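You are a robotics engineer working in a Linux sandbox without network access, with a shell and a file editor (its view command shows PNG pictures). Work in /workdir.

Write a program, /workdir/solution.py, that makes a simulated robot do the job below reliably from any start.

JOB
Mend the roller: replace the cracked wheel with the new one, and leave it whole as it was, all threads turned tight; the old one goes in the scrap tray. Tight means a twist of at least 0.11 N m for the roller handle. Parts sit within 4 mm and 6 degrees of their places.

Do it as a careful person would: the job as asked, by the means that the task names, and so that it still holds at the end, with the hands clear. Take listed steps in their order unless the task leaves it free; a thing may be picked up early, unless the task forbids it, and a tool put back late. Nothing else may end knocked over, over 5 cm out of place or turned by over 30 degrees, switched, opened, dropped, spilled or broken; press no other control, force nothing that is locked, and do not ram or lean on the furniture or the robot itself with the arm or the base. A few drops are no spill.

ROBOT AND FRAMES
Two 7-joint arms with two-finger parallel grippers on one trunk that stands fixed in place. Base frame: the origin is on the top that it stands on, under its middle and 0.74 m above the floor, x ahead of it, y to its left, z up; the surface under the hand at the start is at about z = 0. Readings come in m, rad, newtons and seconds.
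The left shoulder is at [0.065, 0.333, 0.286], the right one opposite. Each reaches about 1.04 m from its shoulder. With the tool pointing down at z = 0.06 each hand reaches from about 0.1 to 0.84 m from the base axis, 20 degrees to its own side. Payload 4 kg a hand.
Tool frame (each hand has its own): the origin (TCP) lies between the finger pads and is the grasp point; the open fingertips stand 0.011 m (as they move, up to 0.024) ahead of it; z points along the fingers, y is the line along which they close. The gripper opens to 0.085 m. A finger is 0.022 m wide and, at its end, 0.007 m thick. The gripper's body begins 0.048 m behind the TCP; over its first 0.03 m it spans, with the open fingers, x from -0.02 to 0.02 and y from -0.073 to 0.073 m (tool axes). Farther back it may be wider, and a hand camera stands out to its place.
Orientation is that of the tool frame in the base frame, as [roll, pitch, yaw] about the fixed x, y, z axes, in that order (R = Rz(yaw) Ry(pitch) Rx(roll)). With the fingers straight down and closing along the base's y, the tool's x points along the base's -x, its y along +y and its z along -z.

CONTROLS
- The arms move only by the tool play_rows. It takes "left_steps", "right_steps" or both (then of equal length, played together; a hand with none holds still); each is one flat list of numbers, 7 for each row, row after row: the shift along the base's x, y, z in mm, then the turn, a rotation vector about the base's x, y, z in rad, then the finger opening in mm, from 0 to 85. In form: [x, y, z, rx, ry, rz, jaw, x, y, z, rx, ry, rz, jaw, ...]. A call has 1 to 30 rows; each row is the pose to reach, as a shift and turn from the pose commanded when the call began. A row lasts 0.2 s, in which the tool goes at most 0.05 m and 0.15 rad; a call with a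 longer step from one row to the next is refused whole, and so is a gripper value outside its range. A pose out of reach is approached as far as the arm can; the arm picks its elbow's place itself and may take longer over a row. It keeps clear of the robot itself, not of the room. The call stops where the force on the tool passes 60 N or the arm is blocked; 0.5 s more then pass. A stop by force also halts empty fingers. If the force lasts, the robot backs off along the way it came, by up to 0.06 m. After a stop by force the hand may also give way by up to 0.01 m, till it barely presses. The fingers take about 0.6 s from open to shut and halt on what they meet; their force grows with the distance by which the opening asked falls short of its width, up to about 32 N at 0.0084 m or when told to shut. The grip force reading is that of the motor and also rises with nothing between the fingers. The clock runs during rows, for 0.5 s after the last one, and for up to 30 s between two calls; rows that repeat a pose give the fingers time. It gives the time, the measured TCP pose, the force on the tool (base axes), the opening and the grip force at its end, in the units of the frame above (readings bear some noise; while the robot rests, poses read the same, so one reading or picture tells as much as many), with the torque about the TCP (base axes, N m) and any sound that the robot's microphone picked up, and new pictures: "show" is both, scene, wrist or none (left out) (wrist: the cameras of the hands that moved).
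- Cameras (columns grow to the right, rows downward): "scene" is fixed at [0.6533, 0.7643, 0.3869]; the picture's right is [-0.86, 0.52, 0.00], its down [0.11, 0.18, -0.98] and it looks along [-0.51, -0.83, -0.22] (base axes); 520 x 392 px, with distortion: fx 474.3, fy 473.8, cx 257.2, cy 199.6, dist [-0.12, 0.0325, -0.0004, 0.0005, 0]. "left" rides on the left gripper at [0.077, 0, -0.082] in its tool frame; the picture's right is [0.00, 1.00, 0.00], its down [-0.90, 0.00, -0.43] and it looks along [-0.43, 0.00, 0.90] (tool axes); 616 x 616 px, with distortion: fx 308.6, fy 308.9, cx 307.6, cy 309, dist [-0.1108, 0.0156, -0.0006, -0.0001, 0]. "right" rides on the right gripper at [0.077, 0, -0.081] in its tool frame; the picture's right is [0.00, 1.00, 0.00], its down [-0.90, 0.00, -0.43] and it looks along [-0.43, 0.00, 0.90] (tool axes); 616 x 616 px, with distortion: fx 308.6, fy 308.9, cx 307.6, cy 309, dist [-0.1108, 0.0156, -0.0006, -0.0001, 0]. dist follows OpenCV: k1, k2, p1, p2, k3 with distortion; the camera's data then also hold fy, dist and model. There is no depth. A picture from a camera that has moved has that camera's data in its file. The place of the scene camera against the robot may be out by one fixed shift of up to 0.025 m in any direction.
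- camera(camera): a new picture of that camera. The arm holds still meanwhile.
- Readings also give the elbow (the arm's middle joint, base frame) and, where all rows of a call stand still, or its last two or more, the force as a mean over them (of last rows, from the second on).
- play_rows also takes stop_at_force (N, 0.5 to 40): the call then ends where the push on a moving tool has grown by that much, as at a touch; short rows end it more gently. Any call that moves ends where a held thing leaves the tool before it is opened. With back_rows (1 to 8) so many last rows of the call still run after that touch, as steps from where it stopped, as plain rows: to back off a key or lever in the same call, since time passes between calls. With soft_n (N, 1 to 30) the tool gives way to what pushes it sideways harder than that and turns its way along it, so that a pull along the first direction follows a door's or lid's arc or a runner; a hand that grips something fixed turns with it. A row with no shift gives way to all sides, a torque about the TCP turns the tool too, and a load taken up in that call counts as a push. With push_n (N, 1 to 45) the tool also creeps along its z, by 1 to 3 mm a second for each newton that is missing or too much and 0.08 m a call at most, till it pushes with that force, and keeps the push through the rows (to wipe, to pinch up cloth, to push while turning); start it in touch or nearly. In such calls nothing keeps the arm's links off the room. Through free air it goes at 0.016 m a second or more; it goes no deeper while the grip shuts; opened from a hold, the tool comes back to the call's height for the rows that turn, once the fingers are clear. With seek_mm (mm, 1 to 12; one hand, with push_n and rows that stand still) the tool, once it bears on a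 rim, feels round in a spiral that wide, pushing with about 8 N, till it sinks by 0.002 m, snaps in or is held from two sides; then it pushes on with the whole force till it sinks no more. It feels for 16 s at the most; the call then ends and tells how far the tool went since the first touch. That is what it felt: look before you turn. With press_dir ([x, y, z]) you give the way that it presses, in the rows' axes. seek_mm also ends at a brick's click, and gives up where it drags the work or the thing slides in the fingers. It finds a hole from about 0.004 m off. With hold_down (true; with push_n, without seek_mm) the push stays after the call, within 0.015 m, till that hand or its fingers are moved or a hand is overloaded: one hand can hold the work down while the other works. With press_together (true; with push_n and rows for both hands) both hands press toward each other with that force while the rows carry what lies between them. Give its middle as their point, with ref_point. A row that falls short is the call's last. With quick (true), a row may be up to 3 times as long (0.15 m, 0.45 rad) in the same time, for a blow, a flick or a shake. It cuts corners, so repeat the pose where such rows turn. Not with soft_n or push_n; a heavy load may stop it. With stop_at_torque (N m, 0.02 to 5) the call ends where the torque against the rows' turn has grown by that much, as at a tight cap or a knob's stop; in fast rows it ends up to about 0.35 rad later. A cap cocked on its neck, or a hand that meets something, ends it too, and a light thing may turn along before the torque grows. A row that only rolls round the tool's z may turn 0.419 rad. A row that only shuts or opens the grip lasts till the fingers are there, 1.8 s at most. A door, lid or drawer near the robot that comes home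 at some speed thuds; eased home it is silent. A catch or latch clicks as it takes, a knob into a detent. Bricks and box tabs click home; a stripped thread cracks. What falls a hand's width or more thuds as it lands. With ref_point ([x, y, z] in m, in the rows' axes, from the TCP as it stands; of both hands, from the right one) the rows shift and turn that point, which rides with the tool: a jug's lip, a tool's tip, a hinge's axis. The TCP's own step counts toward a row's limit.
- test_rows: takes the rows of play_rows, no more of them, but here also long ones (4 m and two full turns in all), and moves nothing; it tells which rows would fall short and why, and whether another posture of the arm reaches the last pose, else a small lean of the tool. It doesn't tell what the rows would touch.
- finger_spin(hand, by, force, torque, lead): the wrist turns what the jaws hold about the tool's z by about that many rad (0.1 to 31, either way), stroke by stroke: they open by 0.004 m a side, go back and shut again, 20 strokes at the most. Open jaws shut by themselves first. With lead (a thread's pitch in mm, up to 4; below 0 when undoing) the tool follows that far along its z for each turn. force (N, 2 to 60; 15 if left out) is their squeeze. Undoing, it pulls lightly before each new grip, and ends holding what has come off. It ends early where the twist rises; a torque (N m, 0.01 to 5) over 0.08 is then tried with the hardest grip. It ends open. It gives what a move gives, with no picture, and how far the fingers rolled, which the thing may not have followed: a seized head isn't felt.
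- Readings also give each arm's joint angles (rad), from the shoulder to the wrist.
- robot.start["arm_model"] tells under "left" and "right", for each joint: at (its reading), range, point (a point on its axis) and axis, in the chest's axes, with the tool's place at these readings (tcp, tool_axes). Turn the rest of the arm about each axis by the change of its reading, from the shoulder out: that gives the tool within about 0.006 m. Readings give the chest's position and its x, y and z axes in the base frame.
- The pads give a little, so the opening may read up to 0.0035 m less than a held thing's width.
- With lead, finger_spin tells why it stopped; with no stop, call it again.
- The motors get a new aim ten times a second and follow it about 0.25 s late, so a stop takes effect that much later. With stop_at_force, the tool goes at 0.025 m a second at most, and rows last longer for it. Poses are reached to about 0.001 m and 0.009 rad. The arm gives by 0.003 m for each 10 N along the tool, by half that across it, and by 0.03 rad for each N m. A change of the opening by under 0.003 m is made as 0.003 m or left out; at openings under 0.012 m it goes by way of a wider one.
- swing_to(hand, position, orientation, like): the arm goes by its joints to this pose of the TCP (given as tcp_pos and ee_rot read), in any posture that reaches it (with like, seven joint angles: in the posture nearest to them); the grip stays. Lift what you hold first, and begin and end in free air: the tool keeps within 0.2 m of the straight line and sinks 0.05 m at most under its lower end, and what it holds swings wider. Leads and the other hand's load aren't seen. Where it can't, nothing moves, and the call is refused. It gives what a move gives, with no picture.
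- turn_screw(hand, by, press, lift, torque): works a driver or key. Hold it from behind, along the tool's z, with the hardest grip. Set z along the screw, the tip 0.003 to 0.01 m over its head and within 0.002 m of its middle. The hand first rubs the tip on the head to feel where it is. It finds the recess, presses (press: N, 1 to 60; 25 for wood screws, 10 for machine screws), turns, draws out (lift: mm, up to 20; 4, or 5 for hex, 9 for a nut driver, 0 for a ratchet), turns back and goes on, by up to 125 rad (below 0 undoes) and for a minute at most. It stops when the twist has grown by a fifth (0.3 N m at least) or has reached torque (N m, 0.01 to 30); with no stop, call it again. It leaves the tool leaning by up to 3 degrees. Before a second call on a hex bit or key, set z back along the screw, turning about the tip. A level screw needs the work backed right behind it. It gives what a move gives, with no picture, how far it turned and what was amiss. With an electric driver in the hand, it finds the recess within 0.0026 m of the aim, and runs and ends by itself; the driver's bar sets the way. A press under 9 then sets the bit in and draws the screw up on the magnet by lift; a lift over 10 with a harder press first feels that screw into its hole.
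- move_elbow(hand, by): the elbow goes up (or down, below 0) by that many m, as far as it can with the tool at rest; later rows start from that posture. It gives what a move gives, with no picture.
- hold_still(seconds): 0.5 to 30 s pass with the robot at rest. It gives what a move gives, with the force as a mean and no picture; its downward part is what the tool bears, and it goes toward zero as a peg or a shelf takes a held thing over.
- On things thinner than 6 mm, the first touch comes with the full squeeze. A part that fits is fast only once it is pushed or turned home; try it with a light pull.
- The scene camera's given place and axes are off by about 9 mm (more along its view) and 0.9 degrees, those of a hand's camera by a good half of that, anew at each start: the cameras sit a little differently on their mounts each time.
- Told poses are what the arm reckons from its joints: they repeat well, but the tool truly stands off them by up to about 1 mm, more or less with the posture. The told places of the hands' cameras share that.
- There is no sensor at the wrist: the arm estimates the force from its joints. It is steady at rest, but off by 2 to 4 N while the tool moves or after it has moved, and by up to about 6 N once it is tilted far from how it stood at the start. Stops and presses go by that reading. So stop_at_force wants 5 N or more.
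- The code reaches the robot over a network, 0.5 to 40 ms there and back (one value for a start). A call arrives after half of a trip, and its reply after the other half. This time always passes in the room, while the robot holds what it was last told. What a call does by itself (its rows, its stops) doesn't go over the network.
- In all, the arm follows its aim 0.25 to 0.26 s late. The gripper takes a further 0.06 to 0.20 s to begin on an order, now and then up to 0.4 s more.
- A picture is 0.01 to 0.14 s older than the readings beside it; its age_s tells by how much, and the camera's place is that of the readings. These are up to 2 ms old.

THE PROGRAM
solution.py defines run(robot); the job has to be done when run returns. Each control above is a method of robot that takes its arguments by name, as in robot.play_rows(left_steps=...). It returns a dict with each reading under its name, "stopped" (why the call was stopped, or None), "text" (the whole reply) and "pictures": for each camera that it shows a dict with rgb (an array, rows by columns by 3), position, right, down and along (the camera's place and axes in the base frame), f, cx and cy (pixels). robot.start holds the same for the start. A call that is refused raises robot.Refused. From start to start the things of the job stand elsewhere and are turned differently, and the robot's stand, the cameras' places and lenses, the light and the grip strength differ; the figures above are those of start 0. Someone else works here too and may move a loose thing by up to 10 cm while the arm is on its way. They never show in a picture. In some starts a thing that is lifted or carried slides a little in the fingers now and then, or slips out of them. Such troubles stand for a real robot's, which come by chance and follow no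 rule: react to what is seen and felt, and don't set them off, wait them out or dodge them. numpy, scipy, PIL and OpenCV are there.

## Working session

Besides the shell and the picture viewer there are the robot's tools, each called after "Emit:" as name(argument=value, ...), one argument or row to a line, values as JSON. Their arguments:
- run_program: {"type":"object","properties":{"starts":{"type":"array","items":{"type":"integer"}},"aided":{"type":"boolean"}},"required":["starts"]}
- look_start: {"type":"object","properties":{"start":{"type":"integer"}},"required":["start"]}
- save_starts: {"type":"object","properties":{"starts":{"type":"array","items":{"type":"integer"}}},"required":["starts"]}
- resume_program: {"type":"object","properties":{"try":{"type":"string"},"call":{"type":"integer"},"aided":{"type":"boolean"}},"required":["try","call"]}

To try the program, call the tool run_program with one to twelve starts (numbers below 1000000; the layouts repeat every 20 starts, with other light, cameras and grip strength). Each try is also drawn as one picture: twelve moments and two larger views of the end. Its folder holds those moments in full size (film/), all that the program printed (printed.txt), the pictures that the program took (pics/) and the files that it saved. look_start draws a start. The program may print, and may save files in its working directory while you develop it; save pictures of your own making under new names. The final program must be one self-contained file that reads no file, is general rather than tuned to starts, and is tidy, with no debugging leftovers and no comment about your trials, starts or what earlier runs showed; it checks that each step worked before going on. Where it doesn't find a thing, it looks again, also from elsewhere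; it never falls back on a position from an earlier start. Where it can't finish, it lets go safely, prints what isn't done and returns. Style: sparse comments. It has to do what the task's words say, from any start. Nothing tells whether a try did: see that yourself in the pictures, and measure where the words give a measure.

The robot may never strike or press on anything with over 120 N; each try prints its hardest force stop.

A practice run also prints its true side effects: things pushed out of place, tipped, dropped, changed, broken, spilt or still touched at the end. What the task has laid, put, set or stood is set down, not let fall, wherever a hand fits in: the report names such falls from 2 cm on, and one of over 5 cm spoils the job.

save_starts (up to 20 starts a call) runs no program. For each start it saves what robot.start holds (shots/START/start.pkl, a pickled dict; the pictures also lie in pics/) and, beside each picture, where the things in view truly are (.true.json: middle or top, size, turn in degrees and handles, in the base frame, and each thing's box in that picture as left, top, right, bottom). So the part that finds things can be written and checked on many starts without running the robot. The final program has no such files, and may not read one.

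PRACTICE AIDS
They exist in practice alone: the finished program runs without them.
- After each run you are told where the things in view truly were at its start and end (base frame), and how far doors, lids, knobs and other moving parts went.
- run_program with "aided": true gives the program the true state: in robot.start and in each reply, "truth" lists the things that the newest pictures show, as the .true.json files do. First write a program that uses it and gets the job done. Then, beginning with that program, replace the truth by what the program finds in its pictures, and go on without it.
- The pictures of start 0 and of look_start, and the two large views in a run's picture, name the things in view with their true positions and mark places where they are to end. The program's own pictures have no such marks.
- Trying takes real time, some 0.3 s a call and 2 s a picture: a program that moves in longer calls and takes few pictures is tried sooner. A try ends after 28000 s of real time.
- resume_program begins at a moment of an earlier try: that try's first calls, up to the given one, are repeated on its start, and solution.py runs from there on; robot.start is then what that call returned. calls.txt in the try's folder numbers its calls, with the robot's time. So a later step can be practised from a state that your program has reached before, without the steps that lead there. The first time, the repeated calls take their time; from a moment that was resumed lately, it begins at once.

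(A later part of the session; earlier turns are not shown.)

```bash
cd /workdir; cat $(ls -d runs/* | tail -1)/printed.txt | sed 's/ q=\[[^]]*\]//; s/the force on the tool changed.*/FORCE/; s/go right //' | head -n -25
```

```text
TEST {'stopped': None, 'text': 'every row is in reach', 'every row is in reach': '', 'pictures': {}}
TEST {'stopped': None, 'text': 'right hand would fall short: row 2, 3 (row 2: joint 4 at its end (1 is at the shoulder); short by 0.098 m and 0.0 rad; another posture of the arm reaches the last pose)', 'right hand would fall short': 'row 2, 3 (row 2: joint 4 at its end (1 is at the shoulder); short by 0.098 m and 0.0 rad; another posture of the arm reaches the last pose)', 'pictures': {}}
TEST {'stopped': None, 'text': 'right hand would fall short: row 1, 2 (row 1: the arm would meet the other arm; short by 0.057 m and 0.14 rad; another posture of the arm reaches the last pose)', 'right hand would fall short': 'row 1, 2 (row 1: the arm would meet the other arm; short by 0.057 m and 0.14 rad; another posture of the arm reaches the last pose)', 'pictures': {}}
TEST {'stopped': None, 'text': 'right hand would fall short: row 1, 2 (row 1: joint 4 at its end (1 is at the shoulder); short by 0.062 m and 0.0 rad; no clear posture reaches the last pose from here; it does with the tool turned by [0.227, -0.122, 0.0] rad about the base axes)', 'right hand would fall short': 'row 1, 2 (row 1: joint 4 at its end (1 is at the shoulder); short by 0.062 m and 0.0 rad; no clear posture reaches the last pose from here; it does with the tool turned by [0.227, -0.122, 0.0] rad about the base axes)', 'pictures': {}}
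TEST {'stopped': None, 'text': 'every row is in reach', 'every row is in reach': '', 'pictures': {}}
t=209.8 p=[198.  -50.7 235.8] open=54.5 gf=24.7 f=[ 0.4  1.6 -0.8] t=[-0.61 -0.12 -0.19] 
t=211.9 p=[197.6 -50.  200.3] open=54.5 gf=23.7 f=[1.1 2.8 0.1] t=[-0.53  0.1  -0.12] 
t=213.2 p=[198.  -49.6 200.3] open=66.0 gf=0.2 f=[1.5 3.  0. ] t=[-0.52  0.08 -0.19] 
GRIP 198 0.2
t=214.0 p=[198.1 -49.8 200.2] open=66.0 gf=0.1 f=[1.  2.3 0. ] t=[-0.41  0.02 -0.13] 
t=215.5 p=[198.  -49.8 199.5] open=54.5 gf=25.0 f=[ 1.2  2.1 -0.1] t=[-0.4   0.02 -0.12] 
   T [('whee', [0.198, -0.05, 0.185], -89.0, 0)]
t=217.0 p=[198.  -49.8 199.4] open=66.0 gf=0.1 f=[ 1.3  2.1 -0.7] t=[-0.38  0.03 -0.11] 
GRIP 189 0.2
t=217.9 p=[197.7 -49.8 200.8] open=66.0 gf=0.0 f=[ 1.1  1.2 -1.2] t=[-0.42  0.09  0.  ] 
t=219.7 p=[197.8 -49.7 200.9] open=55.4 gf=25.1 f=[ 1.1  1.3 -0.8] t=[-0.41  0.1  -0.01] 
   T [('whee', [0.198, -0.05, 0.185], -89.0, 0)]
t=221.0 p=[197.9 -49.6 199.8] open=66.3 gf=0.1 f=[ 0.7  0.9 -0.9] t=[-0.37  0.06 -0.04] 
GRIP 180 0.2
t=221.9 p=[198.4 -50.2 200.2] open=66.3 gf=0.1 f=[-0.4  0.7  1.2] t=[-0.31 -0.11 -0.04] 
t=223.4 p=[198.4 -50.2 200.4] open=56.1 gf=24.3 f=[-0.4  0.9  1.6] t=[-0.3  -0.11 -0.04] 
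   T [('whee', [0.198, -0.05, 0.185], -89.0, 1)]
t=224.8 p=[198.4 -50.2 200.4] open=66.0 gf=0.1 f=[-0.4  0.7  1.1] t=[-0.32 -0.11 -0.04] 
GRIP 198 0.205
t=225.9 p=[197.4 -50.4 204.9] open=66.0 gf=0.0 f=[-0.6  1.3 -1.1] t=[-0.29 -0.1  -0.08] 
t=227.6 p=[197.5 -50.3 205.2] open=54.1 gf=24.4 f=[-0.6  1.5  0. ] t=[-0.3  -0.1  -0.07] 
   T [('whee', [0.198, -0.05, 0.185], -89.0, 1)]
t=229.1 p=[197.5 -50.3 205.2] open=66.7 gf=0.1 f=[-0.6  1.3 -1. ] t=[-0.28 -0.08 -0.08] 
GRIP 198 0.2075
t=229.8 p=[198.4 -49.5 207.2] open=66.7 gf=0.0 f=[-0.7  2.2 -1.6] t=[-0.5  -0.09 -0.06] 
t=231.6 p=[198.1 -49.6 211.2] open=36.0 gf=19.8 f=[-0.3  2.2  9.4] t=[-0.49 -0.14 -0.07] 
   T [('whee', [0.197, -0.05, 0.185], -89.0, 0)]
t=233.5 p=[198.1 -49.6 211.3] open=66.3 gf=0.1 f=[-0.6  2.3 -1.3] t=[-0.4  -0.14 -0.07] 
GRIP 198 0.2095
t=234.2 p=[198.1 -50.8 205.6] open=66.3 gf=0.1 f=[-0.7  2.1 -0.2] t=[-0.48 -0.04  0.  ] 
t=235.9 p=[198.  -50.3 208.5] open=45.2 gf=25.3 f=[0.3 0.6 7.3] t=[-0.45  0.09 -0.18] 
   T [('whee', [0.197, -0.046, 0.186], -90.0, 4)]
t=237.9 p=[197.9 -50.5 208.8] open=66.3 gf=0.1 f=[-0.2  1.6 -0.7] t=[-0.53 -0.03 -0.16] 
t=239.0 p=[197.8 -49.8 247.1] open=66.3 gf=0.0 f=[-0.1  0.7 -1.4] t=[-0.27 -0.15 -0.26] 
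t=240.5 p=[331.1 -50.1 249.2] open=45.5 gf=0.2 f=[1.2 2.2 0.2] t=[-0.66  0.06 -0.13] 
t=242.2 p=[328.7 -50.5  56. ] open=45.5 gf=0.0 f=[-0.8  1.7 -1. ] t=[-0.49 -0.14 -0.11] 
t=243.9 p=[328.9 -50.   56.4] open=26.4 gf=24.8 f=[ 0.   1.8 -0.8] t=[-0.55 -0.08 -0.14] 
   T [('roll', [0.33, -0.05, 0.035], -83.0, 0), ('doug', [0.198, -0.05, 0.107], -90.0, 0)]
t=245.6 p=[330.2 -49.9 274.9] open=26.4 gf=24.3 f=[-0.7  2.  -1.3] t=[-0.46 -0.2  -0.29] 
t=246.9 p=[197.3 -50.1 274.5] open=26.4 gf=24.8 f=[-0.1  1.8 -1.1] t=[-0.28  0.1  -0.2 ] 
   T [('roll', [0.199, -0.05, 0.253], -83.0, 0), ('doug', [0.198, -0.05, 0.107], -90.0, 0)]
OFFSET [3.5 0.  0. ]
t=247.7 p=[202.1 -50.6 268.2] open=26.4 gf=25.1 f=[ 0.1  3.3 -0.4] t=[-0.56 -0.11 -0.11] 
t=249.1 p=[201.8 -49.3 263.5] open=26.4 gf=24.8 f=[-1.2  2.4 -0.3] t=[-0.39 -0.38 -0.36] stopped in row 4 (right hand): FORCE
   T [('roll', [0.203, -0.049, 0.242], -83.0, 0), ('doug', [0.198, -0.05, 0.107], -90.0, 0)]
t=249.8 p=[202.  -49.6 267.9] open=26.4 gf=24.6 f=[-1.4  2.2 -1.5] t=[-0.35 -0.35 -0.44] 
OFFSET [0.  2.5 0. ]
t=250.5 p=[197.8 -47.3 268.2] open=26.4 gf=24.3 f=[ 0.3  2.6 -1.7] t=[-0.34 -0.07 -0.25] 
t=251.8 p=[198.  -47.  263.6] open=26.4 gf=24.4 f=[0.4 1.7 0.9] t=[-0.3  -0.09 -0.28] stopped in row 4 (right hand): FORCE
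   T [('roll', [0.199, -0.047, 0.242], -83.0, 0), ('doug', [0.198, -0.05, 0.107], -90.0, 0)]
t=252.5 p=[198.2 -47.9 267.9] open=26.4 gf=24.6 f=[ 0.   2.6 -0.4] t=[-0.4  -0.08 -0.34] 
OFFSET [1.5 0.  0. ]
t=253.2 p=[199.4 -49.4 267.8] open=26.4 gf=24.7 f=[-0.1  1.9  0.4] t=[-0.41  0.06 -0.28] 
t=254.5 p=[199.4 -49.5 263.4] open=26.4 gf=25.2 f=[-0.2  1.5  0.2] t=[-0.22  0.06 -0.11] stopped in row 4 (right hand): FORCE
   T [('roll', [0.201, -0.05, 0.242], -83.0, 0), ('doug', [0.198, -0.05, 0.107], -90.0, 0)]
t=255.2 p=[199.8 -50.1 268. ] open=26.4 gf=24.8 f=[ 0.  1. -1.] t=[-0.2   0.07 -0.29] 
OFFSET [0. 0. 0.]
t=255.9 p=[198.3 -49.9 267.6] open=26.4 gf=24.5 f=[-0.8  1.9 -1. ] t=[-0.25 -0.04 -0.3 ] 
t=257.7 p=[197.6 -50.2 255.6] open=26.4 gf=24.7 f=[-0.4  0.8  0.1] t=[-0.33  0.13 -0.08] stopped in row 6 (right hand): FORCE
   T [('roll', [0.199, -0.05, 0.234], -83.0, 0), ('doug', [0.198, -0.05, 0.107], -90.0, 0)]
spin right t=306.6 p=[198.8 -49.9 253.4] open=38.9 gf=0.1 f=[ 0.1  1.  -1.5] t=[-0.34 -0.11 -0.09] 
    ['fingers rolled: 12.601', 'strokes: 5'] None
   T [('roll', [0.198, -0.05, 0.232], -84.0, 0), ('doug', [0.198, -0.05, 0.107], -92.0, 0)]
t=315.3 p=[198.3 -49.9 253.3] open=44.9 gf=0.0 f=[0.1 1.  0.2] t=[-0.43  0.04 -0.14] 
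spin right t=381.1 p=[198.8 -49.2 249.9] open=39.9 gf=0.2 f=[ 0.7  2.6 -1.1] t=[-0.58  0.24 -0.28] 
    ['fingers rolled: 12.217', 'strokes: 5'] None
   T [('roll', [0.198, -0.05, 0.229], -63.0, 0), ('doug', [0.198, -0.05, 0.107], -92.0, 0)]
t=382.4 p=[198.3 -49.4 250. ] open=44.9 gf=0.1 f=[ 0.5  0.8 -0.3] t=[-0.19 -0.04 -0.04] 
spin right t=403.5 p=[198.4 -49.8 250. ] open=38.9 gf=0.0 f=[ 1.1  2.1 -1.3] t=[-0.42  0.03 -0.19] the twist at the wrist rose to the torque asked for
    ['fingers rolled: 0.209', 'strokes: 2', 'stopped: the twist at the wrist rose to the torque asked for'] the twist at the wrist rose to the torque asked for
   T [('roll', [0.198, -0.05, 0.229], -82.0, 0), ('doug', [0.198, -0.05, 0.107], -89.0, 0)]
t=408.3 p=[198.3 -50.3 250.2] open=44.9 gf=0.0 f=[ 0.5  2.2 -0.9] t=[-0.56 -0.09 -0.07] 
t=409.8 p=[198.1 -50.3 250.2] open=26.7 gf=25.0 f=[ 0.4  1.8 -0.1] t=[-0.5  -0.11 -0.07] 
t=410.5 p=[198.1 -50.3 250.2] open=26.7 gf=24.6 f=[ 0.5  1.9 -0.2] t=[-0.49 -0.1  -0.07] 
    [] None
t=411.2 p=[198.1 -50.3 250.2] open=26.7 gf=25.0 f=[ 0.4  1.9 -0.2] t=[-0.49 -0.11 -0.06] 
```

```bash
cd /workdir && python3 - <<'EOF'
import cv2,numpy as np
def crop(f,x0,y0,x1,y1,s):
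    im=cv2.imread(f)[y0:y1,x0:x1].astype(float); im=(np.clip(im/255,0,1)**0.7*255).astype(np.uint8)
    return cv2.resize(im,None,fx=s,fy=s,interpolation=cv2.INTER_CUBIC)
a=crop('runs/002_start3/pics/006_right.png',240,345,370,475,4)
b=crop('runs/002_start3/pics/008_right.png',215,90,388,263,3)
c=crop('runs/003_start3/pics/039_right.png',240,240,370,370,4)
d=crop('runs/004_start3/pics/075_right.png',240,300,370,430,4)
e=crop('runs/004_start3/pics/076_right.png',240,270,370,400,4)
f=crop('runs/004_start3/pics/123_right.png',220,310,393,483,3)
L=[cv2.resize(i,(520,520)) for i in (a,b,c,d,e,f)]
cv2.imwrite('tmp/a.png',np.vstack([np.hstack(L[:3]),np.hstack(L[3:])]))
EOF
```

```text
(no output)
```

View /workdir/tmp/a.png

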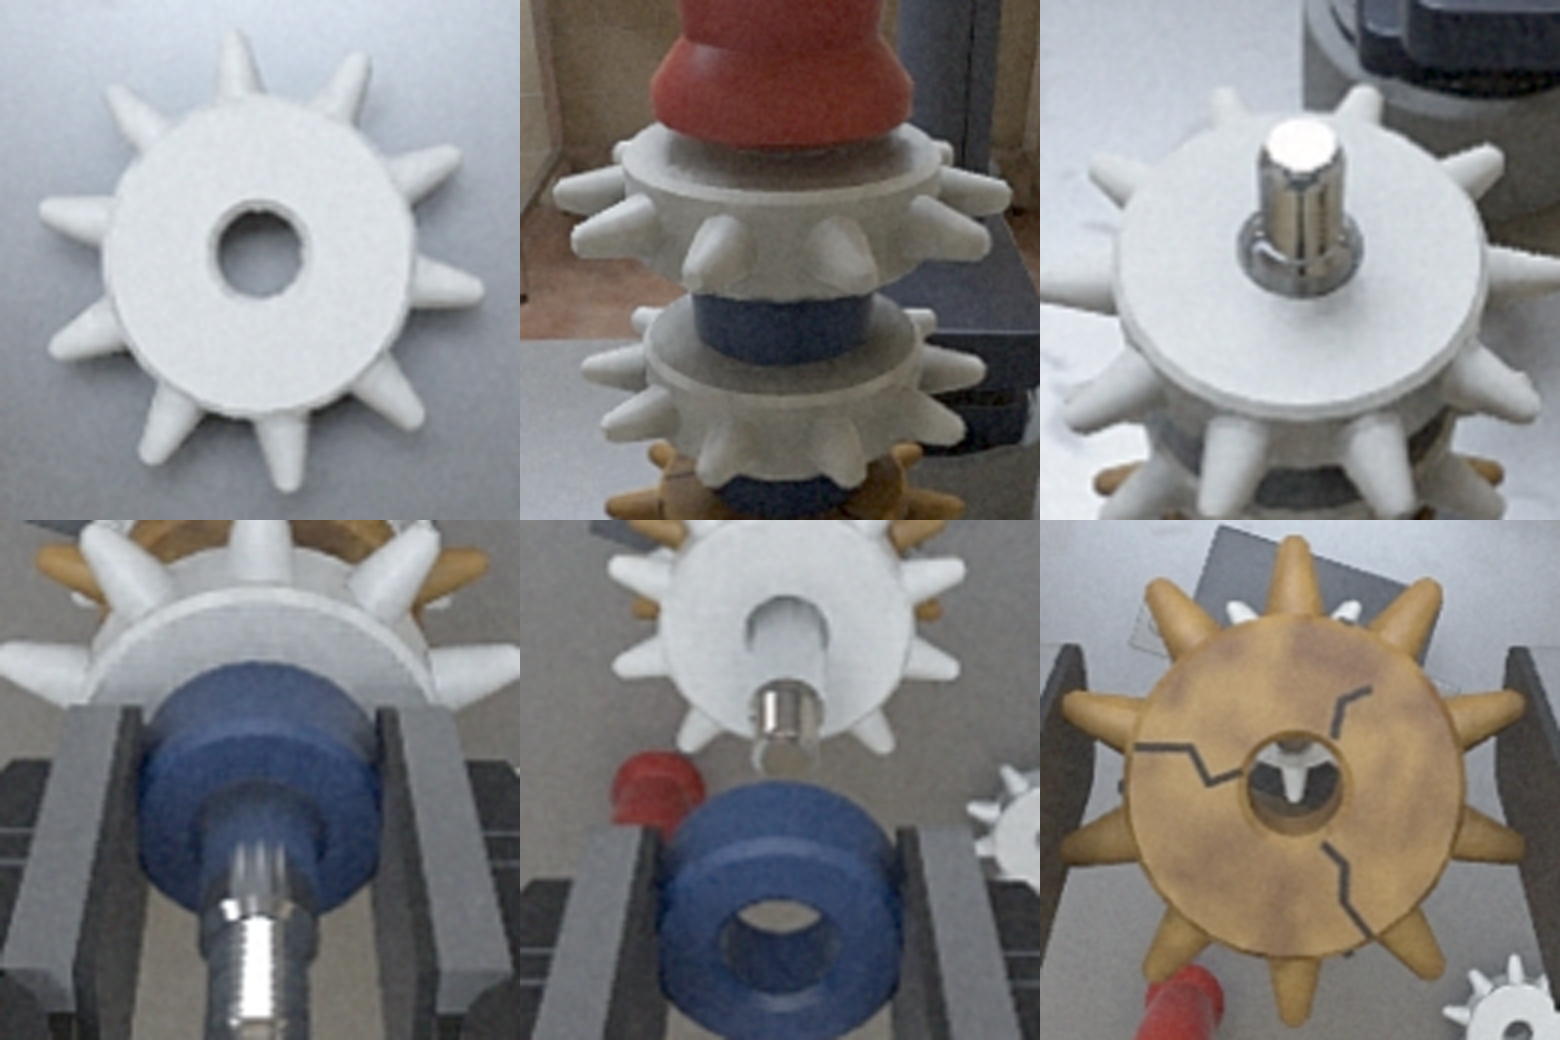

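```bash
cd /workdir && cat > dev/lib1.py <<'EOF'
import numpy as np, cv2, pickle, time
from scipy.spatial.transform import Rotation as Rot
D = np.radians
def wrap(a, period=2*np.pi): return (a + period/2) % period - period/2
def axes(pose): return Rot.from_euler('xyz', [np.pi + pose[3], -pose[4], pose[5]]).as_matrix()
def P(p, az, tilt=0.0): return np.array([p[0], p[1], p[2], 0, tilt, az], float)
class Arm:
    def __init__(s, robot, side):
        s.robot, s.side = robot, side
        m = robot.start['arm_model'][side]
        s.shoulder = np.array(robot.start['chest position']) + m['point'][1]
        s.sign = -np.sign(np.dot(m['axis'][6], m['tool_axes'][2]))
        s.jaw = 85; s.read(robot.start)
    def bearing(s, pose):
        w = pose[:3] - 0.31 * axes(pose)[:, 2] - s.shoulder
        return np.arctan2(w[1], w[0])
    def read(s, r):
        s.r = r; k = s.side
        e = Rot.from_euler('xyz', r[k + '_ee_rot']).as_euler('xyz')
        s.pose = np.r_[r[k + '_tcp_pos'], wrap(e[0] - np.pi), -e[1], e[2]]
        s.q = np.array(r[k + '_joint angles']); s.opening = r[k + '_opening']
        g = s.bearing(s.pose) + s.sign * s.q[6]
        s.pose[5] = g + wrap(s.pose[5] - g)
        return r
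    def go(s, *way, jaw=None, step=0.04, turn=0.14, hold=0, **kw):
        if jaw is not None: s.jaw = jaw
        poses = []; a = s.pose
        for b in way or [a]:
            b = np.array(b, float); be = s.bearing(b)
            if abs(b[5] - a[5]) > 0.9: b[5] = be + wrap(b[5] - be)
            n = int(max(1, np.ceil(np.linalg.norm((b - a)[:3]) / step), np.ceil(np.linalg.norm((b - a)[3:]) / turn)))
            poses += [a + (b - a) * k / n for k in range(1, n + 1)]; a = b
        poses += [a] * hold
        for i in range(0, len(poses), 21):
            R0 = axes(s.pose)
            rows = [np.r_[(p - s.pose)[:3] * 1000, Rot.from_matrix(axes(p) @ R0.T).as_rotvec(), s.jaw] for p in poses[i:i + 21]]
            k = dict(kw)
            if i + 21 < len(poses): k.pop('show', None)
            r = s.read(s.robot.play_rows(**{s.side + '_steps': np.ravel(rows).tolist()}, **k))
            if r['stopped'] or np.linalg.norm((s.pose - poses[i:i + 21][-1])[:3]) > 0.008:
                print('SHORT', r['stopped'], np.round(a, 3), [l for l in r['text'].split('\n') if 'short' in l]); break
        s.log('go'); return r
    def log(s, tag):
        r = s.r; k = s.side
        print('%s %s t=%.1f p=%s a=%s o=%.1f gf=%.1f f=%s t=%s q=%s el=%s' % (tag, k[0], r['time'], np.round(s.pose[:3] * 1000, 1), np.round(np.degrees(s.pose[3:]), 1), s.opening * 1000, r[k + '_gripper_force'], r[k + '_ft_force'], r[k + '_torque'], np.round(s.q, 2), np.round(r[k + '_elbow'], 2)))
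def tr(r, names=('roller handle','dough roller axle')):
    print('   T', [(t['name'][:4], t['centre'], t['yaw'], t['tilt']) for t in r['truth'] if 'centre' in t and t['name'] in names])
def brief(r):
    print('   ', [l for l in r['text'].split('\n') if not l.startswith(('left', 'right', 'chest', 'time'))], r['stopped'])
EOF
cat > dev/e5.py <<'EOF'
def run(robot):
    T = [t for t in robot.start['truth'] if 'centre' in t]
    A = np.array([t for t in T if t['name'] == 'roller handle'][0]['centre']) * [1, 1, 0]
    W = np.array([t for t in T if t['name'] == 'wheel' and t['centre'][2] < 0.02][0]['centre']) * [1, 1, 0]
    L, R = Arm(robot, 'left'), Arm(robot, 'right'); Z = np.array([0, 0, 1.0])
    if A[1] > 0.15: a, b, home = R, L, P([0.26, 0.60, 0.44], D(54 - 150))
    elif A[0] > 0.4: a, b, home = R, L, P([0.36, 0.36, 0.44], D(5 - 150))
    else: a, b, home = L, R, P([0.36, -0.36, 0.44], D(150))
    home[5] = b.bearing(home) + np.clip(b.pose[5] - b.bearing(b.pose), -2.3, 2.3)
    b.go(home)
    az = a.bearing(P(A, 0)) * 0.5
    a.go(P(A + Z * 0.40, az), show='both')
    a.read(robot.move_elbow(hand=a.side, by=0.3)); a.log('elbow')
    a.go(P(A + Z * 0.42, az, D(20)), show='wrist')
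    for da, z, tilt in ((-70, 0.30, 0), (0, 0.32, 30), (70, 0.30, 0), (0, 0.29, 0)):
        a.go(P(A + Z * z, az + D(da), D(tilt)), show='wrist')
    a.go(P(A + Z * 0.25, az), jaw=45, show='wrist')
    if abs(A[1] - 0.052) < 0.002:
        a.go(jaw=0, hold=3)
        for d in (3, 6, 10, 20, 30, 20, 15, 10, 6, 3, 0, -3, -6):
            print('ANGLE', d); r = a.go(P(a.pose, az + D(d)), hold=2); brief(r)
            if d in (6, 30, 10, 0, -6): tr(robot.camera(camera=a.side))
        a.go(P(a.pose, az + D(60)), hold=2); a.go(P(A + Z * 0.25, a.pose[5]), jaw=45, hold=2); a.go(P(A + Z * 0.25, az))
        for tq in (0.15, 0.25, 0.35, 0.5, 0.8):
            r = a.read(robot.finger_spin(hand=a.side, by=3.0, force=20, lead=1.25, torque=tq)); a.log('spin %g' % tq); brief(r); tr(robot.camera(camera=a.side))
            a.go(P(A + Z * 0.25, az))
        a.go(P(A + Z * 0.31, az))
    else:
        a.go(P(A + Z * 0.31, az))
        u = W - A; wz = np.arctan2(u[1], u[0])
        tilt = D(10) if W[0] > 0.7 else 0
        a.go(P(A + 0.6 * u + Z * 0.29, wz, tilt), P(W + Z * 0.16, wz, tilt), jaw=70, show='wrist')
        a.go(P(W + Z * 0.07, wz, tilt), show='wrist')
        a.go(P(W + Z * 0.024, wz, tilt), show='wrist')
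EOF
cat dev/lib1.py dev/e5.py > solution.py
```

```text
(no output)
```

Emit:
run_program(
  starts=[0,15,6,17],
  aided=true,
)

```text
start 0: the program ran to its end; ended at 113 s after 50 calls; force stops 0; side effects: none; picture: runs/006_start0/film.png
truly, at the start (base frame, m): wheel middle [0.2, 0.052, 0.09], turned 180.0 degrees; spacer middle [0.2, 0.052, 0.102], turned 180.0 degrees; wheel middle [0.2, 0.052, 0.114], turned 180.0 degrees; spacer middle [0.2, 0.052, 0.126], turned 180.0 degrees; wheel middle [0.293, -0.047, 0.006], turned 76.0 degrees; spacer middle [0.2, 0.052, 0.149], turned 180.0 degrees; wheel middle [0.2, 0.052, 0.161], turned 180.0 degrees; spacer middle [0.2, 0.052, 0.173], turned 180.0 degrees; wheel middle [0.2, 0.052, 0.185], turned 180.0 degrees; roller handle middle [0.2, 0.052, 0.229], turned 180.0 degrees; cracked wheel middle [0.2, 0.052, 0.138], turned 180.0 degrees; scrap tray top [0.42, 0.032, 0.004], turned 180.0 degrees; dough roller axle middle [0.2, 0.052, 0.107], turned 180.0 degrees; scrap tray middle [0.42, 0.032, 0.013], turned 180.0 degrees
truly, at the end (base frame, m): wheel middle [0.2, 0.052, 0.09], turned 178.0 degrees; spacer middle [0.2, 0.052, 0.102], turned 178.0 degrees; wheel middle [0.2, 0.052, 0.114], turned 178.0 degrees; spacer middle [0.2, 0.052, 0.126], turned 178.0 degrees; wheel middle [0.293, -0.047, 0.006], turned 76.0 degrees; spacer middle [0.2, 0.052, 0.149], turned 178.0 degrees; wheel middle [0.2, 0.052, 0.161], turned 178.0 degrees; spacer middle [0.2, 0.052, 0.173], turned 178.0 degrees; wheel middle [0.2, 0.052, 0.185], turned 178.0 degrees; roller handle middle [0.2, 0.052, 0.229], turned 178.0 degrees; cracked wheel middle [0.2, 0.052, 0.138], turned 178.0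 degrees; scrap tray top [0.42, 0.032, 0.004], turned 180.0 degrees; dough roller axle middle [0.2, 0.052, 0.107], turned 178.0 degrees; scrap tray middle [0.42, 0.032, 0.013], turned 180.0 degrees
 52.2 250.3] a=[ -0.1   0.1 -42.4] o=38.5 gf=0.1 f=[-0.4, 0.4, -0.7] t=[0.05, -0.02, 0.19] q=[ 0.52  0.11 -0.63  1.96  0.07  1.09 -0.44] el=[0.1  0.31 0.7 ]
    ['fingers rolled: 0.052', 'strokes: 2', 'stopped: the twist at the wrist rose to the torque asked for'] the twist at the wrist rose to the torque asked for
   T [('roll', [0.2, 0.052, 0.229], -180.0, 0), ('doug', [0.2, 0.052, 0.107], -180.0, 0)]
go l t=70.2 p=[199.6  52.2 250.2] a=[ -0.1   0.1 -32.3] o=45.5 gf=0.1 f=[1.1, 1.0, -0.4] t=[-0.12, 0.19, 0.06] q=[ 0.54  0.11 -0.61  1.96  0.07  1.09 -0.62] el=[0.1  0.31 0.7 ]
spin 0.35 l t=82.1 p=[199.8  52.4 250.2] a=[  0.    0.2 -47.1] o=38.5 gf=0.1 f=[-1.3, 0.4, -2.0] t=[-0.12, -0.09, 0.24] q=[ 0.52  0.11 -0.64  1.96  0.08  1.09 -0.36] el=[0.1  0.32 0.7 ]
    ['fingers rolled: 0.14', 'strokes: 2', 'stopped: the twist at the wrist rose to the torque asked for'] the twist at the wrist rose to the torque asked for
   T [('roll', [0.2, 0.052, 0.229], -180.0, 0), ('doug', [0.2, 0.052, 0.107], -180.0, 0)]
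go l t=83.1 p=[199.7  52.4 250. ] a=[ -0.1   0.2 -31.9] o=45.5 gf=0.0 f=[-0.8, 1.3, -0.3] t=[-0.16, 0.13, 0.21] q=[ 0.54  0.11 -0.61  1.96  0.07  1.09 -0.62] el=[0.1  0.31 0.7 ]
spin 0.5 l t=95.0 p=[199.7  52.1 250.2] a=[  0.    0.1 -52.4] o=39.2 gf=0.1 f=[-0.3, 1.6, -0.6] t=[-0.22, 0.06, 0.05] q=[ 0.52  0.11 -0.64  1.96  0.08  1.09 -0.27] el=[0.1  0.31 0.7 ]
    ['fingers rolled: 0.209', 'strokes: 2', 'stopped: the twist at the wrist rose to the torque asked for'] the twist at the wrist rose to the torque asked for
   T [('roll', [0.2, 0.052, 0.229], -179.0, 0), ('doug', [0.2, 0.052, 0.107], -179.0, 0)]
go l t=96.2 p=[199.7  52.2 250. ] a=[ -0.1   0.1 -31.9] o=45.1 gf=0.0 f=[0.3, 0.5, -1.2] t=[-0.18, 0.01, 0.17] q=[ 0.55  0.11 -0.6   1.96  0.07  1.09 -0.62] el=[0.1  0.31 0.7 ]
spin 0.8 l t=106.5 p=[200.8  51.5 249.3] a=[ 1.000e-01 -0.000e+00 -2.038e+02] o=38.9 gf=0.0 f=[0.2, 1.2, -1.8] t=[-0.13, 0.18, 0.36] q=[ 0.29  0.16 -0.9   1.96  0.14  1.09  2.3 ] el=[0.12 0.32 0.7 ]
    ['fingers rolled: 3.002', 'strokes: 2'] None
   T [('roll', [0.2, 0.052, 0.229], 178.0, 0), ('doug', [0.2, 0.052, 0.107], 178.0, 0)]
go l t=111.9 p=[200.1  51.6 250.2] a=[ -0.1  -0.3 -32.2] o=44.8 gf=0.0 f=[0.0, -0.4, 0.0] t=[-0.04, 0.15, 0.04] q=[ 0.61  0.11 -0.53  1.96  0.06  1.09 -0.6 ] el=[0.1  0.31 0.7 ]
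go l t=112.8 p=[199.7  53.3 310.7] a=[ -0.1  -0.1 -32.3] o=44.8 gf=0.1 f=[0.8, 1.3, -2.2] t=[-0.24, 0.27, 0.21] q=[ 0.59  0.04 -0.52  1.82  0.02  1.29 -0.55] el=[0.07 0.33 0.71]

start 15: the program ran to its end; ended at 24 s after 14 calls; force stops 0; side effects: none; picture: runs/006_start15/film.png
truly, at the start (base frame, m): wheel middle [0.198, 0.3, 0.09], turned -90.0 degrees; wheel middle [0.198, 0.3, 0.114], turned -90.0 degrees; wheel middle [0.318, 0.268, 0.006], turned 131.0 degrees; wheel middle [0.198, 0.3, 0.161], turned -90.0 degrees; wheel middle [0.198, 0.3, 0.185], turned -90.0 degrees; roller handle middle [0.198, 0.3, 0.229], turned -90.0 degrees; cracked wheel middle [0.198, 0.3, 0.138], turned -90.0 degrees; scrap tray top [0.218, 0.52, 0.004], turned -90.0 degrees; dough roller axle middle [0.198, 0.3, 0.107], turned -90.0 degrees
truly, at the end (base frame, m): wheel middle [0.198, 0.3, 0.09], turned -90.0 degrees; wheel middle [0.198, 0.3, 0.114], turned -90.0 degrees; wheel middle [0.318, 0.268, 0.006], turned 131.0 degrees; wheel middle [0.198, 0.3, 0.161], turned -90.0 degrees; wheel middle [0.198, 0.3, 0.185], turned -90.0 degrees; roller handle middle [0.198, 0.3, 0.229], turned -90.0 degrees; cracked wheel middle [0.198, 0.3, 0.138], turned -90.0 degrees; scrap tray top [0.218, 0.52, 0.004], turned -90.0 degrees; dough roller axle middle [0.198, 0.3, 0.107], turned -90.0 degrees; leaflet middle [0.541, 0.118, 0.133], turned -107.0 degrees; scrap tray middle [0.218, 0.52, 0.013], turned -90.0 degrees
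0.    0.68 ] ['right hand out of reach, approached as far as the arm can: row 5 (row 5: joint 6 at its end (1 is at the shoulder); short by 0.01 m and 0.052 rad)']
go r t=8.2 p=[223.4 245.1 398.3] a=[ 0.5 -0.  20.5] o=85.3 gf=0.1 f=[-0.3, -2.9, 1.2] t=[0.58, 0.02, -0.23] q=[ 1.28  0.86 -0.09  0.23  0.07  2.05 -0.95] el=[ 0.16 -0.03  0.56]
elbow r t=9.1 p=[223.4 245.2 397.9] a=[ 0.5 -0.1 20.5] o=85.3 gf=0.1 f=[-0.3, -3.1, 0.4] t=[0.51, 0.02, -0.2] q=[ 1.28  0.86 -0.09  0.23  0.07  2.05 -0.95] el=[ 0.16 -0.03  0.56]
go r t=10.4 p=[198.  299.9 419.3] a=[-0.5 20.  39.4] o=85.3 gf=0.1 f=[0.2, -0.8, 0.4] t=[0.02, -0.07, 0.09] q=[ 1.49  0.7   0.07  0.55  0.2   1.65 -0.72] el=[ 0.09 -0.06  0.61]
SHORT None [ 0.198  0.3    0.3    0.     0.    -0.541] ['right hand out of reach, approached as far as the arm can: row 1 (row 1: the arm would meet the other arm; short by 0.007 m and 0.087 rad)']
go r t=11.1 p=[197.9 299.9 416.1] a=[-0.  19.7 36.6] o=85.3 gf=0.0 f=[0.4, 0.4, 1.9] t=[-0.09, 0.07, 0.14] q=[ 1.5   0.7   0.08  0.54  0.2   1.66 -0.76] el=[ 0.09 -0.06  0.61]
go r t=12.4 p=[197.  300.2 320. ] a=[-0.3 29.9 39.1] o=85.3 gf=0.1 f=[0.2, -0.5, 0.6] t=[-0.03, 0.2, 0.04] q=[ 1.58  0.56  0.08  1.18  0.39  1.08 -0.97] el=[ 0.06 -0.11  0.64]
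go r t=14.9 p=[198.7 300.1 299.4] a=[-0.000e+00 -1.000e-01  1.089e+02] o=85.3 gf=0.0 f=[0.5, -1.0, 0.0] t=[0.21, 0.14, -0.17] q=[ 1.3   0.96 -0.29  0.38  0.25  1.82  0.49] el=[ 0.16 -0.    0.53]
go r t=17.3 p=[198.3 299.3 289.9] a=[-0.1 -0.  39. ] o=85.3 gf=0.2 f=[1.1, -1.1, 0.7] t=[0.18, 0.22, 0.02] q=[ 1.32  0.93 -0.14  0.45  0.12  1.77 -0.7 ] el=[ 0.15 -0.    0.54]
go r t=18.6 p=[197.8 300.3 250. ] a=[-0.1 -0.1 38.9] o=45.2 gf=0.0 f=[0.3, 0.2, 0.8] t=[0.02, 0.09, 0.04] q=[ 1.31  0.92 -0.15  0.61  0.12  1.62 -0.72] el=[ 0.15 -0.01  0.54]
go r t=19.5 p=[198.  300.5 310.6] a=[ 0.3  0.3 38.8] o=45.2 gf=0.0 f=[0.3, -0.7, 1.1] t=[0.09, 0.2, -0.1] q=[ 1.33  0.95 -0.14  0.33  0.12  1.85 -0.7 ] el=[0.15 0.   0.53]
go r t=22.2 p=[317.9 267.6 159.8] a=[  0.   -0.4 -14.7] o=69.9 gf=0.1 f=[1.2, -1.2, 1.6] t=[0.16, 0.21, -0.12] q=[ 1.15  0.95 -0.03  0.81  0.02  1.38 -1.43] el=[ 0.21 -0.02  0.53]
go r t=23.4 p=[317.9 267.6  69.8] a=[ -0.2   0.1 -15.2] o=69.9 gf=0.1 f=[1.1, -2.7, 0.9] t=[0.3, 0.23, -0.09] q=[ 1.15  1.04 -0.02  0.93  0.02  1.18 -1.44] el=[ 0.21 -0.    0.5 ]
go r t=24.3 p=[318.1 267.9  23.6] a=[ -0.1   0.1 -14.7] o=69.9 gf=0.0 f=[1.4, -1.2, 2.5] t=[0.19, 0.35, 0.07] q=[ 1.16  1.09 -0.02  0.96  0.02  1.09 -1.43] el=[0.22 0.01 0.48]

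start 6: the program ran to its end; ended at 26 s after 13 calls; force stops 0; side effects: none; picture: runs/006_start6/film.png
truly, at the start (base frame, m): wheel middle [0.5, -0.052, 0.09], turned 0.0 degrees; wheel middle [0.5, -0.052, 0.114], turned 0.0 degrees; wheel middle [0.732, -0.018, 0.006], turned 19.0 degrees; wheel middle [0.5, -0.052, 0.161], turned 0.0 degrees; wheel middle [0.5, -0.052, 0.185], turned 0.0 degrees; roller handle middle [0.5, -0.052, 0.229], turned 0.0 degrees; cracked wheel middle [0.5, -0.052, 0.138], turned 0.0 degrees; scrap tray top [0.28, -0.032, 0.004], turned 0.0 degrees; dough roller axle middle [0.5, -0.052, 0.107], turned 0.0 degrees; scrap tray middle [0.28, -0.032, 0.013], turned 0.0 degrees
truly, at the end (base frame, m): wheel middle [0.5, -0.052, 0.09], turned 0.0 degrees; wheel middle [0.5, -0.052, 0.114], turned 0.0 degrees; wheel middle [0.732, -0.018, 0.006], turned 19.0 degrees; wheel middle [0.5, -0.052, 0.161], turned 0.0 degrees; wheel middle [0.5, -0.052, 0.185], turned 0.0 degrees; roller handle middle [0.5, -0.052, 0.229], turned 0.0 degrees; cracked wheel middle [0.5, -0.052, 0.138], turned 0.0 degrees; scrap tray top [0.28, -0.032, 0.004], turned 0.0 degrees; dough roller axle middle [0.5, -0.052, 0.107], turned 0.0 degrees; leaflet middle [0.809, 0.3, 0.133], turned 20.0 degrees
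go l t=2.7 p=[359.9 359.  440.1] a=[ 1.000e-01  1.000e-01 -1.269e+02] o=85.3 gf=0.0 f=[0.3, 0.3, 0.4] t=[-0.07, -0.01, 0.0] q=[ 0.12 -0.03  0.21  1.46  0.    1.71  2.31] el=[0.05 0.34 0.71]
go r t=7.4 p=[500.5 -52.2 400.5] a=[ 0.1 -0.1 15.9] o=85.3 gf=0.0 f=[0.7, -0.2, -0.3] t=[0.0, 0.02, -0.06] q=[ 0.33  0.58 -0.55  0.83  0.29  1.79 -0.46] el=[ 0.28 -0.26  0.64]
elbow r t=8.7 p=[499.7 -52.  400.2] a=[ 0.1 -0.1 16.2] o=85.3 gf=0.0 f=[0.2, -1.3, 0.2] t=[0.22, -0.02, -0.04] q=[ 0.41  0.55 -0.33  0.84  0.17  1.77 -0.38] el=[ 0.26 -0.25  0.64]
go r t=9.8 p=[500.2 -52.6 420.1] a=[ 0.  20.1 16.2] o=85.3 gf=0.1 f=[2.0, 0.2, -1.0] t=[-0.08, 0.21, -0.19] q=[ 0.39  0.27 -0.34  1.25  0.24  1.31 -0.44] el=[ 0.17 -0.29  0.69]
go r t=12.3 p=[500.7 -51.3 299.1] a=[ -0.3  -0.1 -53.7] o=85.3 gf=0.1 f=[-0.4, -1.0, -1.4] t=[0.14, -0.05, 0.04] q=[ 0.51  0.53 -0.1   1.17  0.05  1.45 -1.54] el=[ 0.25 -0.23  0.65]
go r t=14.8 p=[499.4 -52.1 321.2] a=[ 0.1 30.1 16.3] o=85.3 gf=0.1 f=[-0.3, -1.7, -1.3] t=[-0.07, -0.18, -0.17] q=[ 0.44  0.2  -0.28  1.73  0.38  0.76 -0.64] el=[ 0.14 -0.3   0.7 ]
go r t=17.4 p=[500.  -52.1 300.2] a=[-0.   0.1 86. ] o=85.3 gf=0.1 f=[0.8, 1.0, 0.2] t=[-0.14, 0.21, -0.07] q=[ 0.2   0.61 -0.69  1.17  0.37  1.48  0.67] el=[ 0.29 -0.29  0.63]
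go r t=19.7 p=[499.5 -52.2 289.3] a=[ 0.3 -0.1 16.4] o=85.3 gf=0.1 f=[2.3, 0.2, -1.1] t=[-0.03, 0.37, -0.03] q=[ 0.35  0.56 -0.39  1.2   0.2   1.42 -0.42] el=[ 0.27 -0.26  0.65]
go r t=21.0 p=[500.4 -51.5 249.8] a=[-0.4  0.2 16.4] o=45.1 gf=0.0 f=[-0.3, 0.1, -0.6] t=[-0.01, -0.05, -0.1] q=[ 0.35  0.58 -0.37  1.29  0.22  1.31 -0.44] el=[ 0.28 -0.26  0.64]
go r t=21.9 p=[499.6 -52.3 311. ] a=[ 0.3 -0.1 15.9] o=45.1 gf=0.0 f=[0.0, -1.4, -0.1] t=[0.16, 0.01, -0.08] q=[ 0.35  0.55 -0.38  1.14  0.19  1.48 -0.42] el=[ 0.27 -0.26  0.65]
go r t=24.2 p=[732.3 -18.1 159.3] a=[-0.1  9.8  8.7] o=70.5 gf=0.1 f=[0.2, 0.7, 0.0] t=[-0.14, -0.03, -0.11] q=[ 0.4   1.12 -0.26  0.49  0.3   1.39 -0.38] el=[ 0.41 -0.19  0.47]
go r t=25.5 p=[732.2 -18.1  69.4] a=[-0.1 10.   8.2] o=69.9 gf=0.0 f=[0.4, -0.8, -0.9] t=[0.06, -0.06, -0.04] q=[ 0.39  1.18 -0.24  0.66  0.3   1.17 -0.42] el=[ 0.42 -0.19  0.45]
go r t=26.4 p=[732.  -17.4  24.4] a=[-0.1 10.   8.2] o=69.9 gf=0.0 f=[0.1, 0.8, -0.3] t=[-0.29, -0.02, -0.12] q=[ 0.38  1.23 -0.26  0.69  0.34  1.09 -0.45] el=[ 0.43 -0.19  0.43]

start 17: the program ran to its end; ended at 28 s after 13 calls; force stops 0; side effects: none; picture: runs/006_start17/film.png
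truly, at the start (base frame, m): wheel middle [0.198, -0.05, 0.09], turned -90.0 degrees; wheel middle [0.198, -0.05, 0.114], turned -90.0 degrees; wheel middle [0.081, -0.083, 0.006], turned 43.0 degrees; spacer middle [0.198, -0.05, 0.149], turned -90.0 degrees; wheel middle [0.198, -0.05, 0.161], turned -90.0 degrees; spacer middle [0.198, -0.05, 0.173], turned -90.0 degrees; wheel middle [0.198, -0.05, 0.185], turned -90.0 degrees; roller handle middle [0.198, -0.05, 0.229], turned -90.0 degrees; cracked wheel middle [0.198, -0.05, 0.138], turned -90.0 degrees; scrap tray top [0.218, 0.17, 0.004], turned -90.0 degrees; dough roller axle middle [0.198, -0.05, 0.107], turned -90.0 degrees; leaflet middle [0.513, -0.376, 0.133], turned -101.0 degrees; scrap tray middle [0.218, 0.17, 0.013], turned -90.0 degrees
truly, at the end (base frame, m): wheel middle [0.198, -0.05, 0.09], turned -90.0 degrees; wheel middle [0.198, -0.05, 0.114], turned -90.0 degrees; wheel middle [0.081, -0.083, 0.006], turned 43.0 degrees; spacer middle [0.198, -0.05, 0.149], turned -90.0 degrees; wheel middle [0.198, -0.05, 0.161], turned -90.0 degrees; spacer middle [0.198, -0.05, 0.173], turned -90.0 degrees; wheel middle [0.198, -0.05, 0.185], turned -90.0 degrees; roller handle middle [0.198, -0.05, 0.229], turned -90.0 degrees; cracked wheel middle [0.198, -0.05, 0.138], turned -90.0 degrees; scrap tray top [0.218, 0.17, 0.004], turned -90.0 degrees; dough roller axle middle [0.198, -0.05, 0.107], turned -90.0 degrees; scrap tray middle [0.218, 0.17, 0.013], turned -90.0 degrees; leaflet middle [0.513, -0.376, 0.133], turned -101.0 degrees
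go r t=2.0 p=[ 359.9 -360.   439.9] a=[ 0.000e+00 -1.000e-01  1.261e+02] o=85.1 gf=0.2 f=[-0.8, 0.2, -0.8] t=[-0.18, -0.08, 0.0] q=[ 0.84 -0.07  0.87  1.48  0.06  1.71  2.24] el=[ 0.05 -0.35  0.71]
go l t=6.3 p=[197.5 -49.8 399.7] a=[ -0.    0.2 -35.2] o=85.1 gf=0.1 f=[1.8, 0.4, 0.6] t=[-0.12, 0.26, 0.1] q=[ 1.14  0.22 -0.1   1.32  0.02  1.61 -0.63] el=[0.1  0.25 0.7 ]
elbow l t=7.1 p=[197.6 -49.6 400.1] a=[ -0.1   0.2 -35.4] o=85.1 gf=0.0 f=[1.9, 0.4, 0.6] t=[-0.13, 0.3, 0.07] q=[ 1.14  0.22 -0.1   1.32  0.02  1.61 -0.62] el=[0.1  0.25 0.7 ]
go l t=8.2 p=[198.1 -50.6 420. ] a=[ -0.1  19.6 -35.1] o=85.1 gf=0.1 f=[0.1, -0.1, -1.9] t=[-0.15, -0.05, 0.03] q=[ 1.25  0.03 -0.16  1.52  0.25  1.35 -0.82] el=[0.07 0.32 0.71]
go l t=10.8 p=[198.  -50.2 299.5] a=[ 1.000e-01  1.000e-01 -1.056e+02] o=85.1 gf=0.1 f=[-0.2, -0.5, 0.6] t=[0.0, -0.17, 0.04] q=[ 1.12  0.25 -0.12  1.6   0.03  1.29  0.59] el=[0.11 0.24 0.69]
go l t=13.6 p=[197.5 -50.4 320.1] a=[ -0.1  30.  -35.3] o=85.1 gf=0.1 f=[0.1, -0.4, -0.6] t=[0.06, 0.05, 0.08] q=[ 1.28  0.   -0.24  1.95  0.52  0.91 -1.18] el=[0.07 0.33 0.71]
go l t=16.1 p=[198.8 -49.6 299.8] a=[-0.2  0.1 34.6] o=85.1 gf=0.1 f=[-0.1, -0.8, 0.5] t=[0.09, -0.08, 0.02] q=[ 1.18  0.24 -0.05  1.6   0.01  1.3  -1.84] el=[0.1  0.24 0.69]
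go l t=18.5 p=[198.  -50.1 290.4] a=[  0.2  -0.1 -35.3] o=85.1 gf=0.1 f=[-0.7, -0.3, 1.0] t=[0.0, -0.14, 0.07] q=[ 1.03  0.26 -0.25  1.61  0.07  1.28 -0.67] el=[0.12 0.24 0.69]
go l t=19.4 p=[197.9 -49.1 250.2] a=[  0.2   0.1 -35.3] o=45.1 gf=0.0 f=[-0.3, -0.1, 0.9] t=[-0.07, -0.1, 0.07] q=[ 1.03  0.3  -0.25  1.71  0.08  1.15 -0.69] el=[0.13 0.23 0.69]
go l t=20.7 p=[197.5 -50.3 309.5] a=[ -0.4   0.1 -35.3] o=45.1 gf=0.0 f=[-1.1, -0.7, 0.4] t=[0.13, -0.13, 0.13] q=[ 1.02  0.25 -0.26  1.57  0.06  1.32 -0.67] el=[0.12 0.25 0.69]
go l t=25.5 p=[ 81.4 -82.8 160.2] a=[ 1.000e-01 -1.000e-01 -1.643e+02] o=70.4 gf=0.1 f=[0.7, 0.1, 0.3] t=[-0.06, 0.12, 0.07] q=[ 1.08  0.5  -0.62  1.83  0.36  0.92  1.  ] el=[0.16 0.16 0.66]
go l t=26.8 p=[ 80.6 -82.8  70. ] a=[ 1.000e-01 -0.000e+00 -1.643e+02] o=70.4 gf=0.1 f=[-0.6, -0.7, 0.0] t=[0.12, -0.14, 0.0] q=[ 1.16  0.66 -0.52  1.93  0.5   0.68  0.88] el=[0.17 0.1  0.62]
go l t=27.7 p=[ 81.2 -84.2  24.2] a=[ 1.000e-01 -0.000e+00 -1.643e+02] o=70.4 gf=0.0 f=[-0.1, -0.2, 0.9] t=[0.0, 0.01, 0.04] q=[ 1.22  0.74 -0.44  1.96  0.57  0.56  0.82] el=[0.16 0.07 0.6 ]
```

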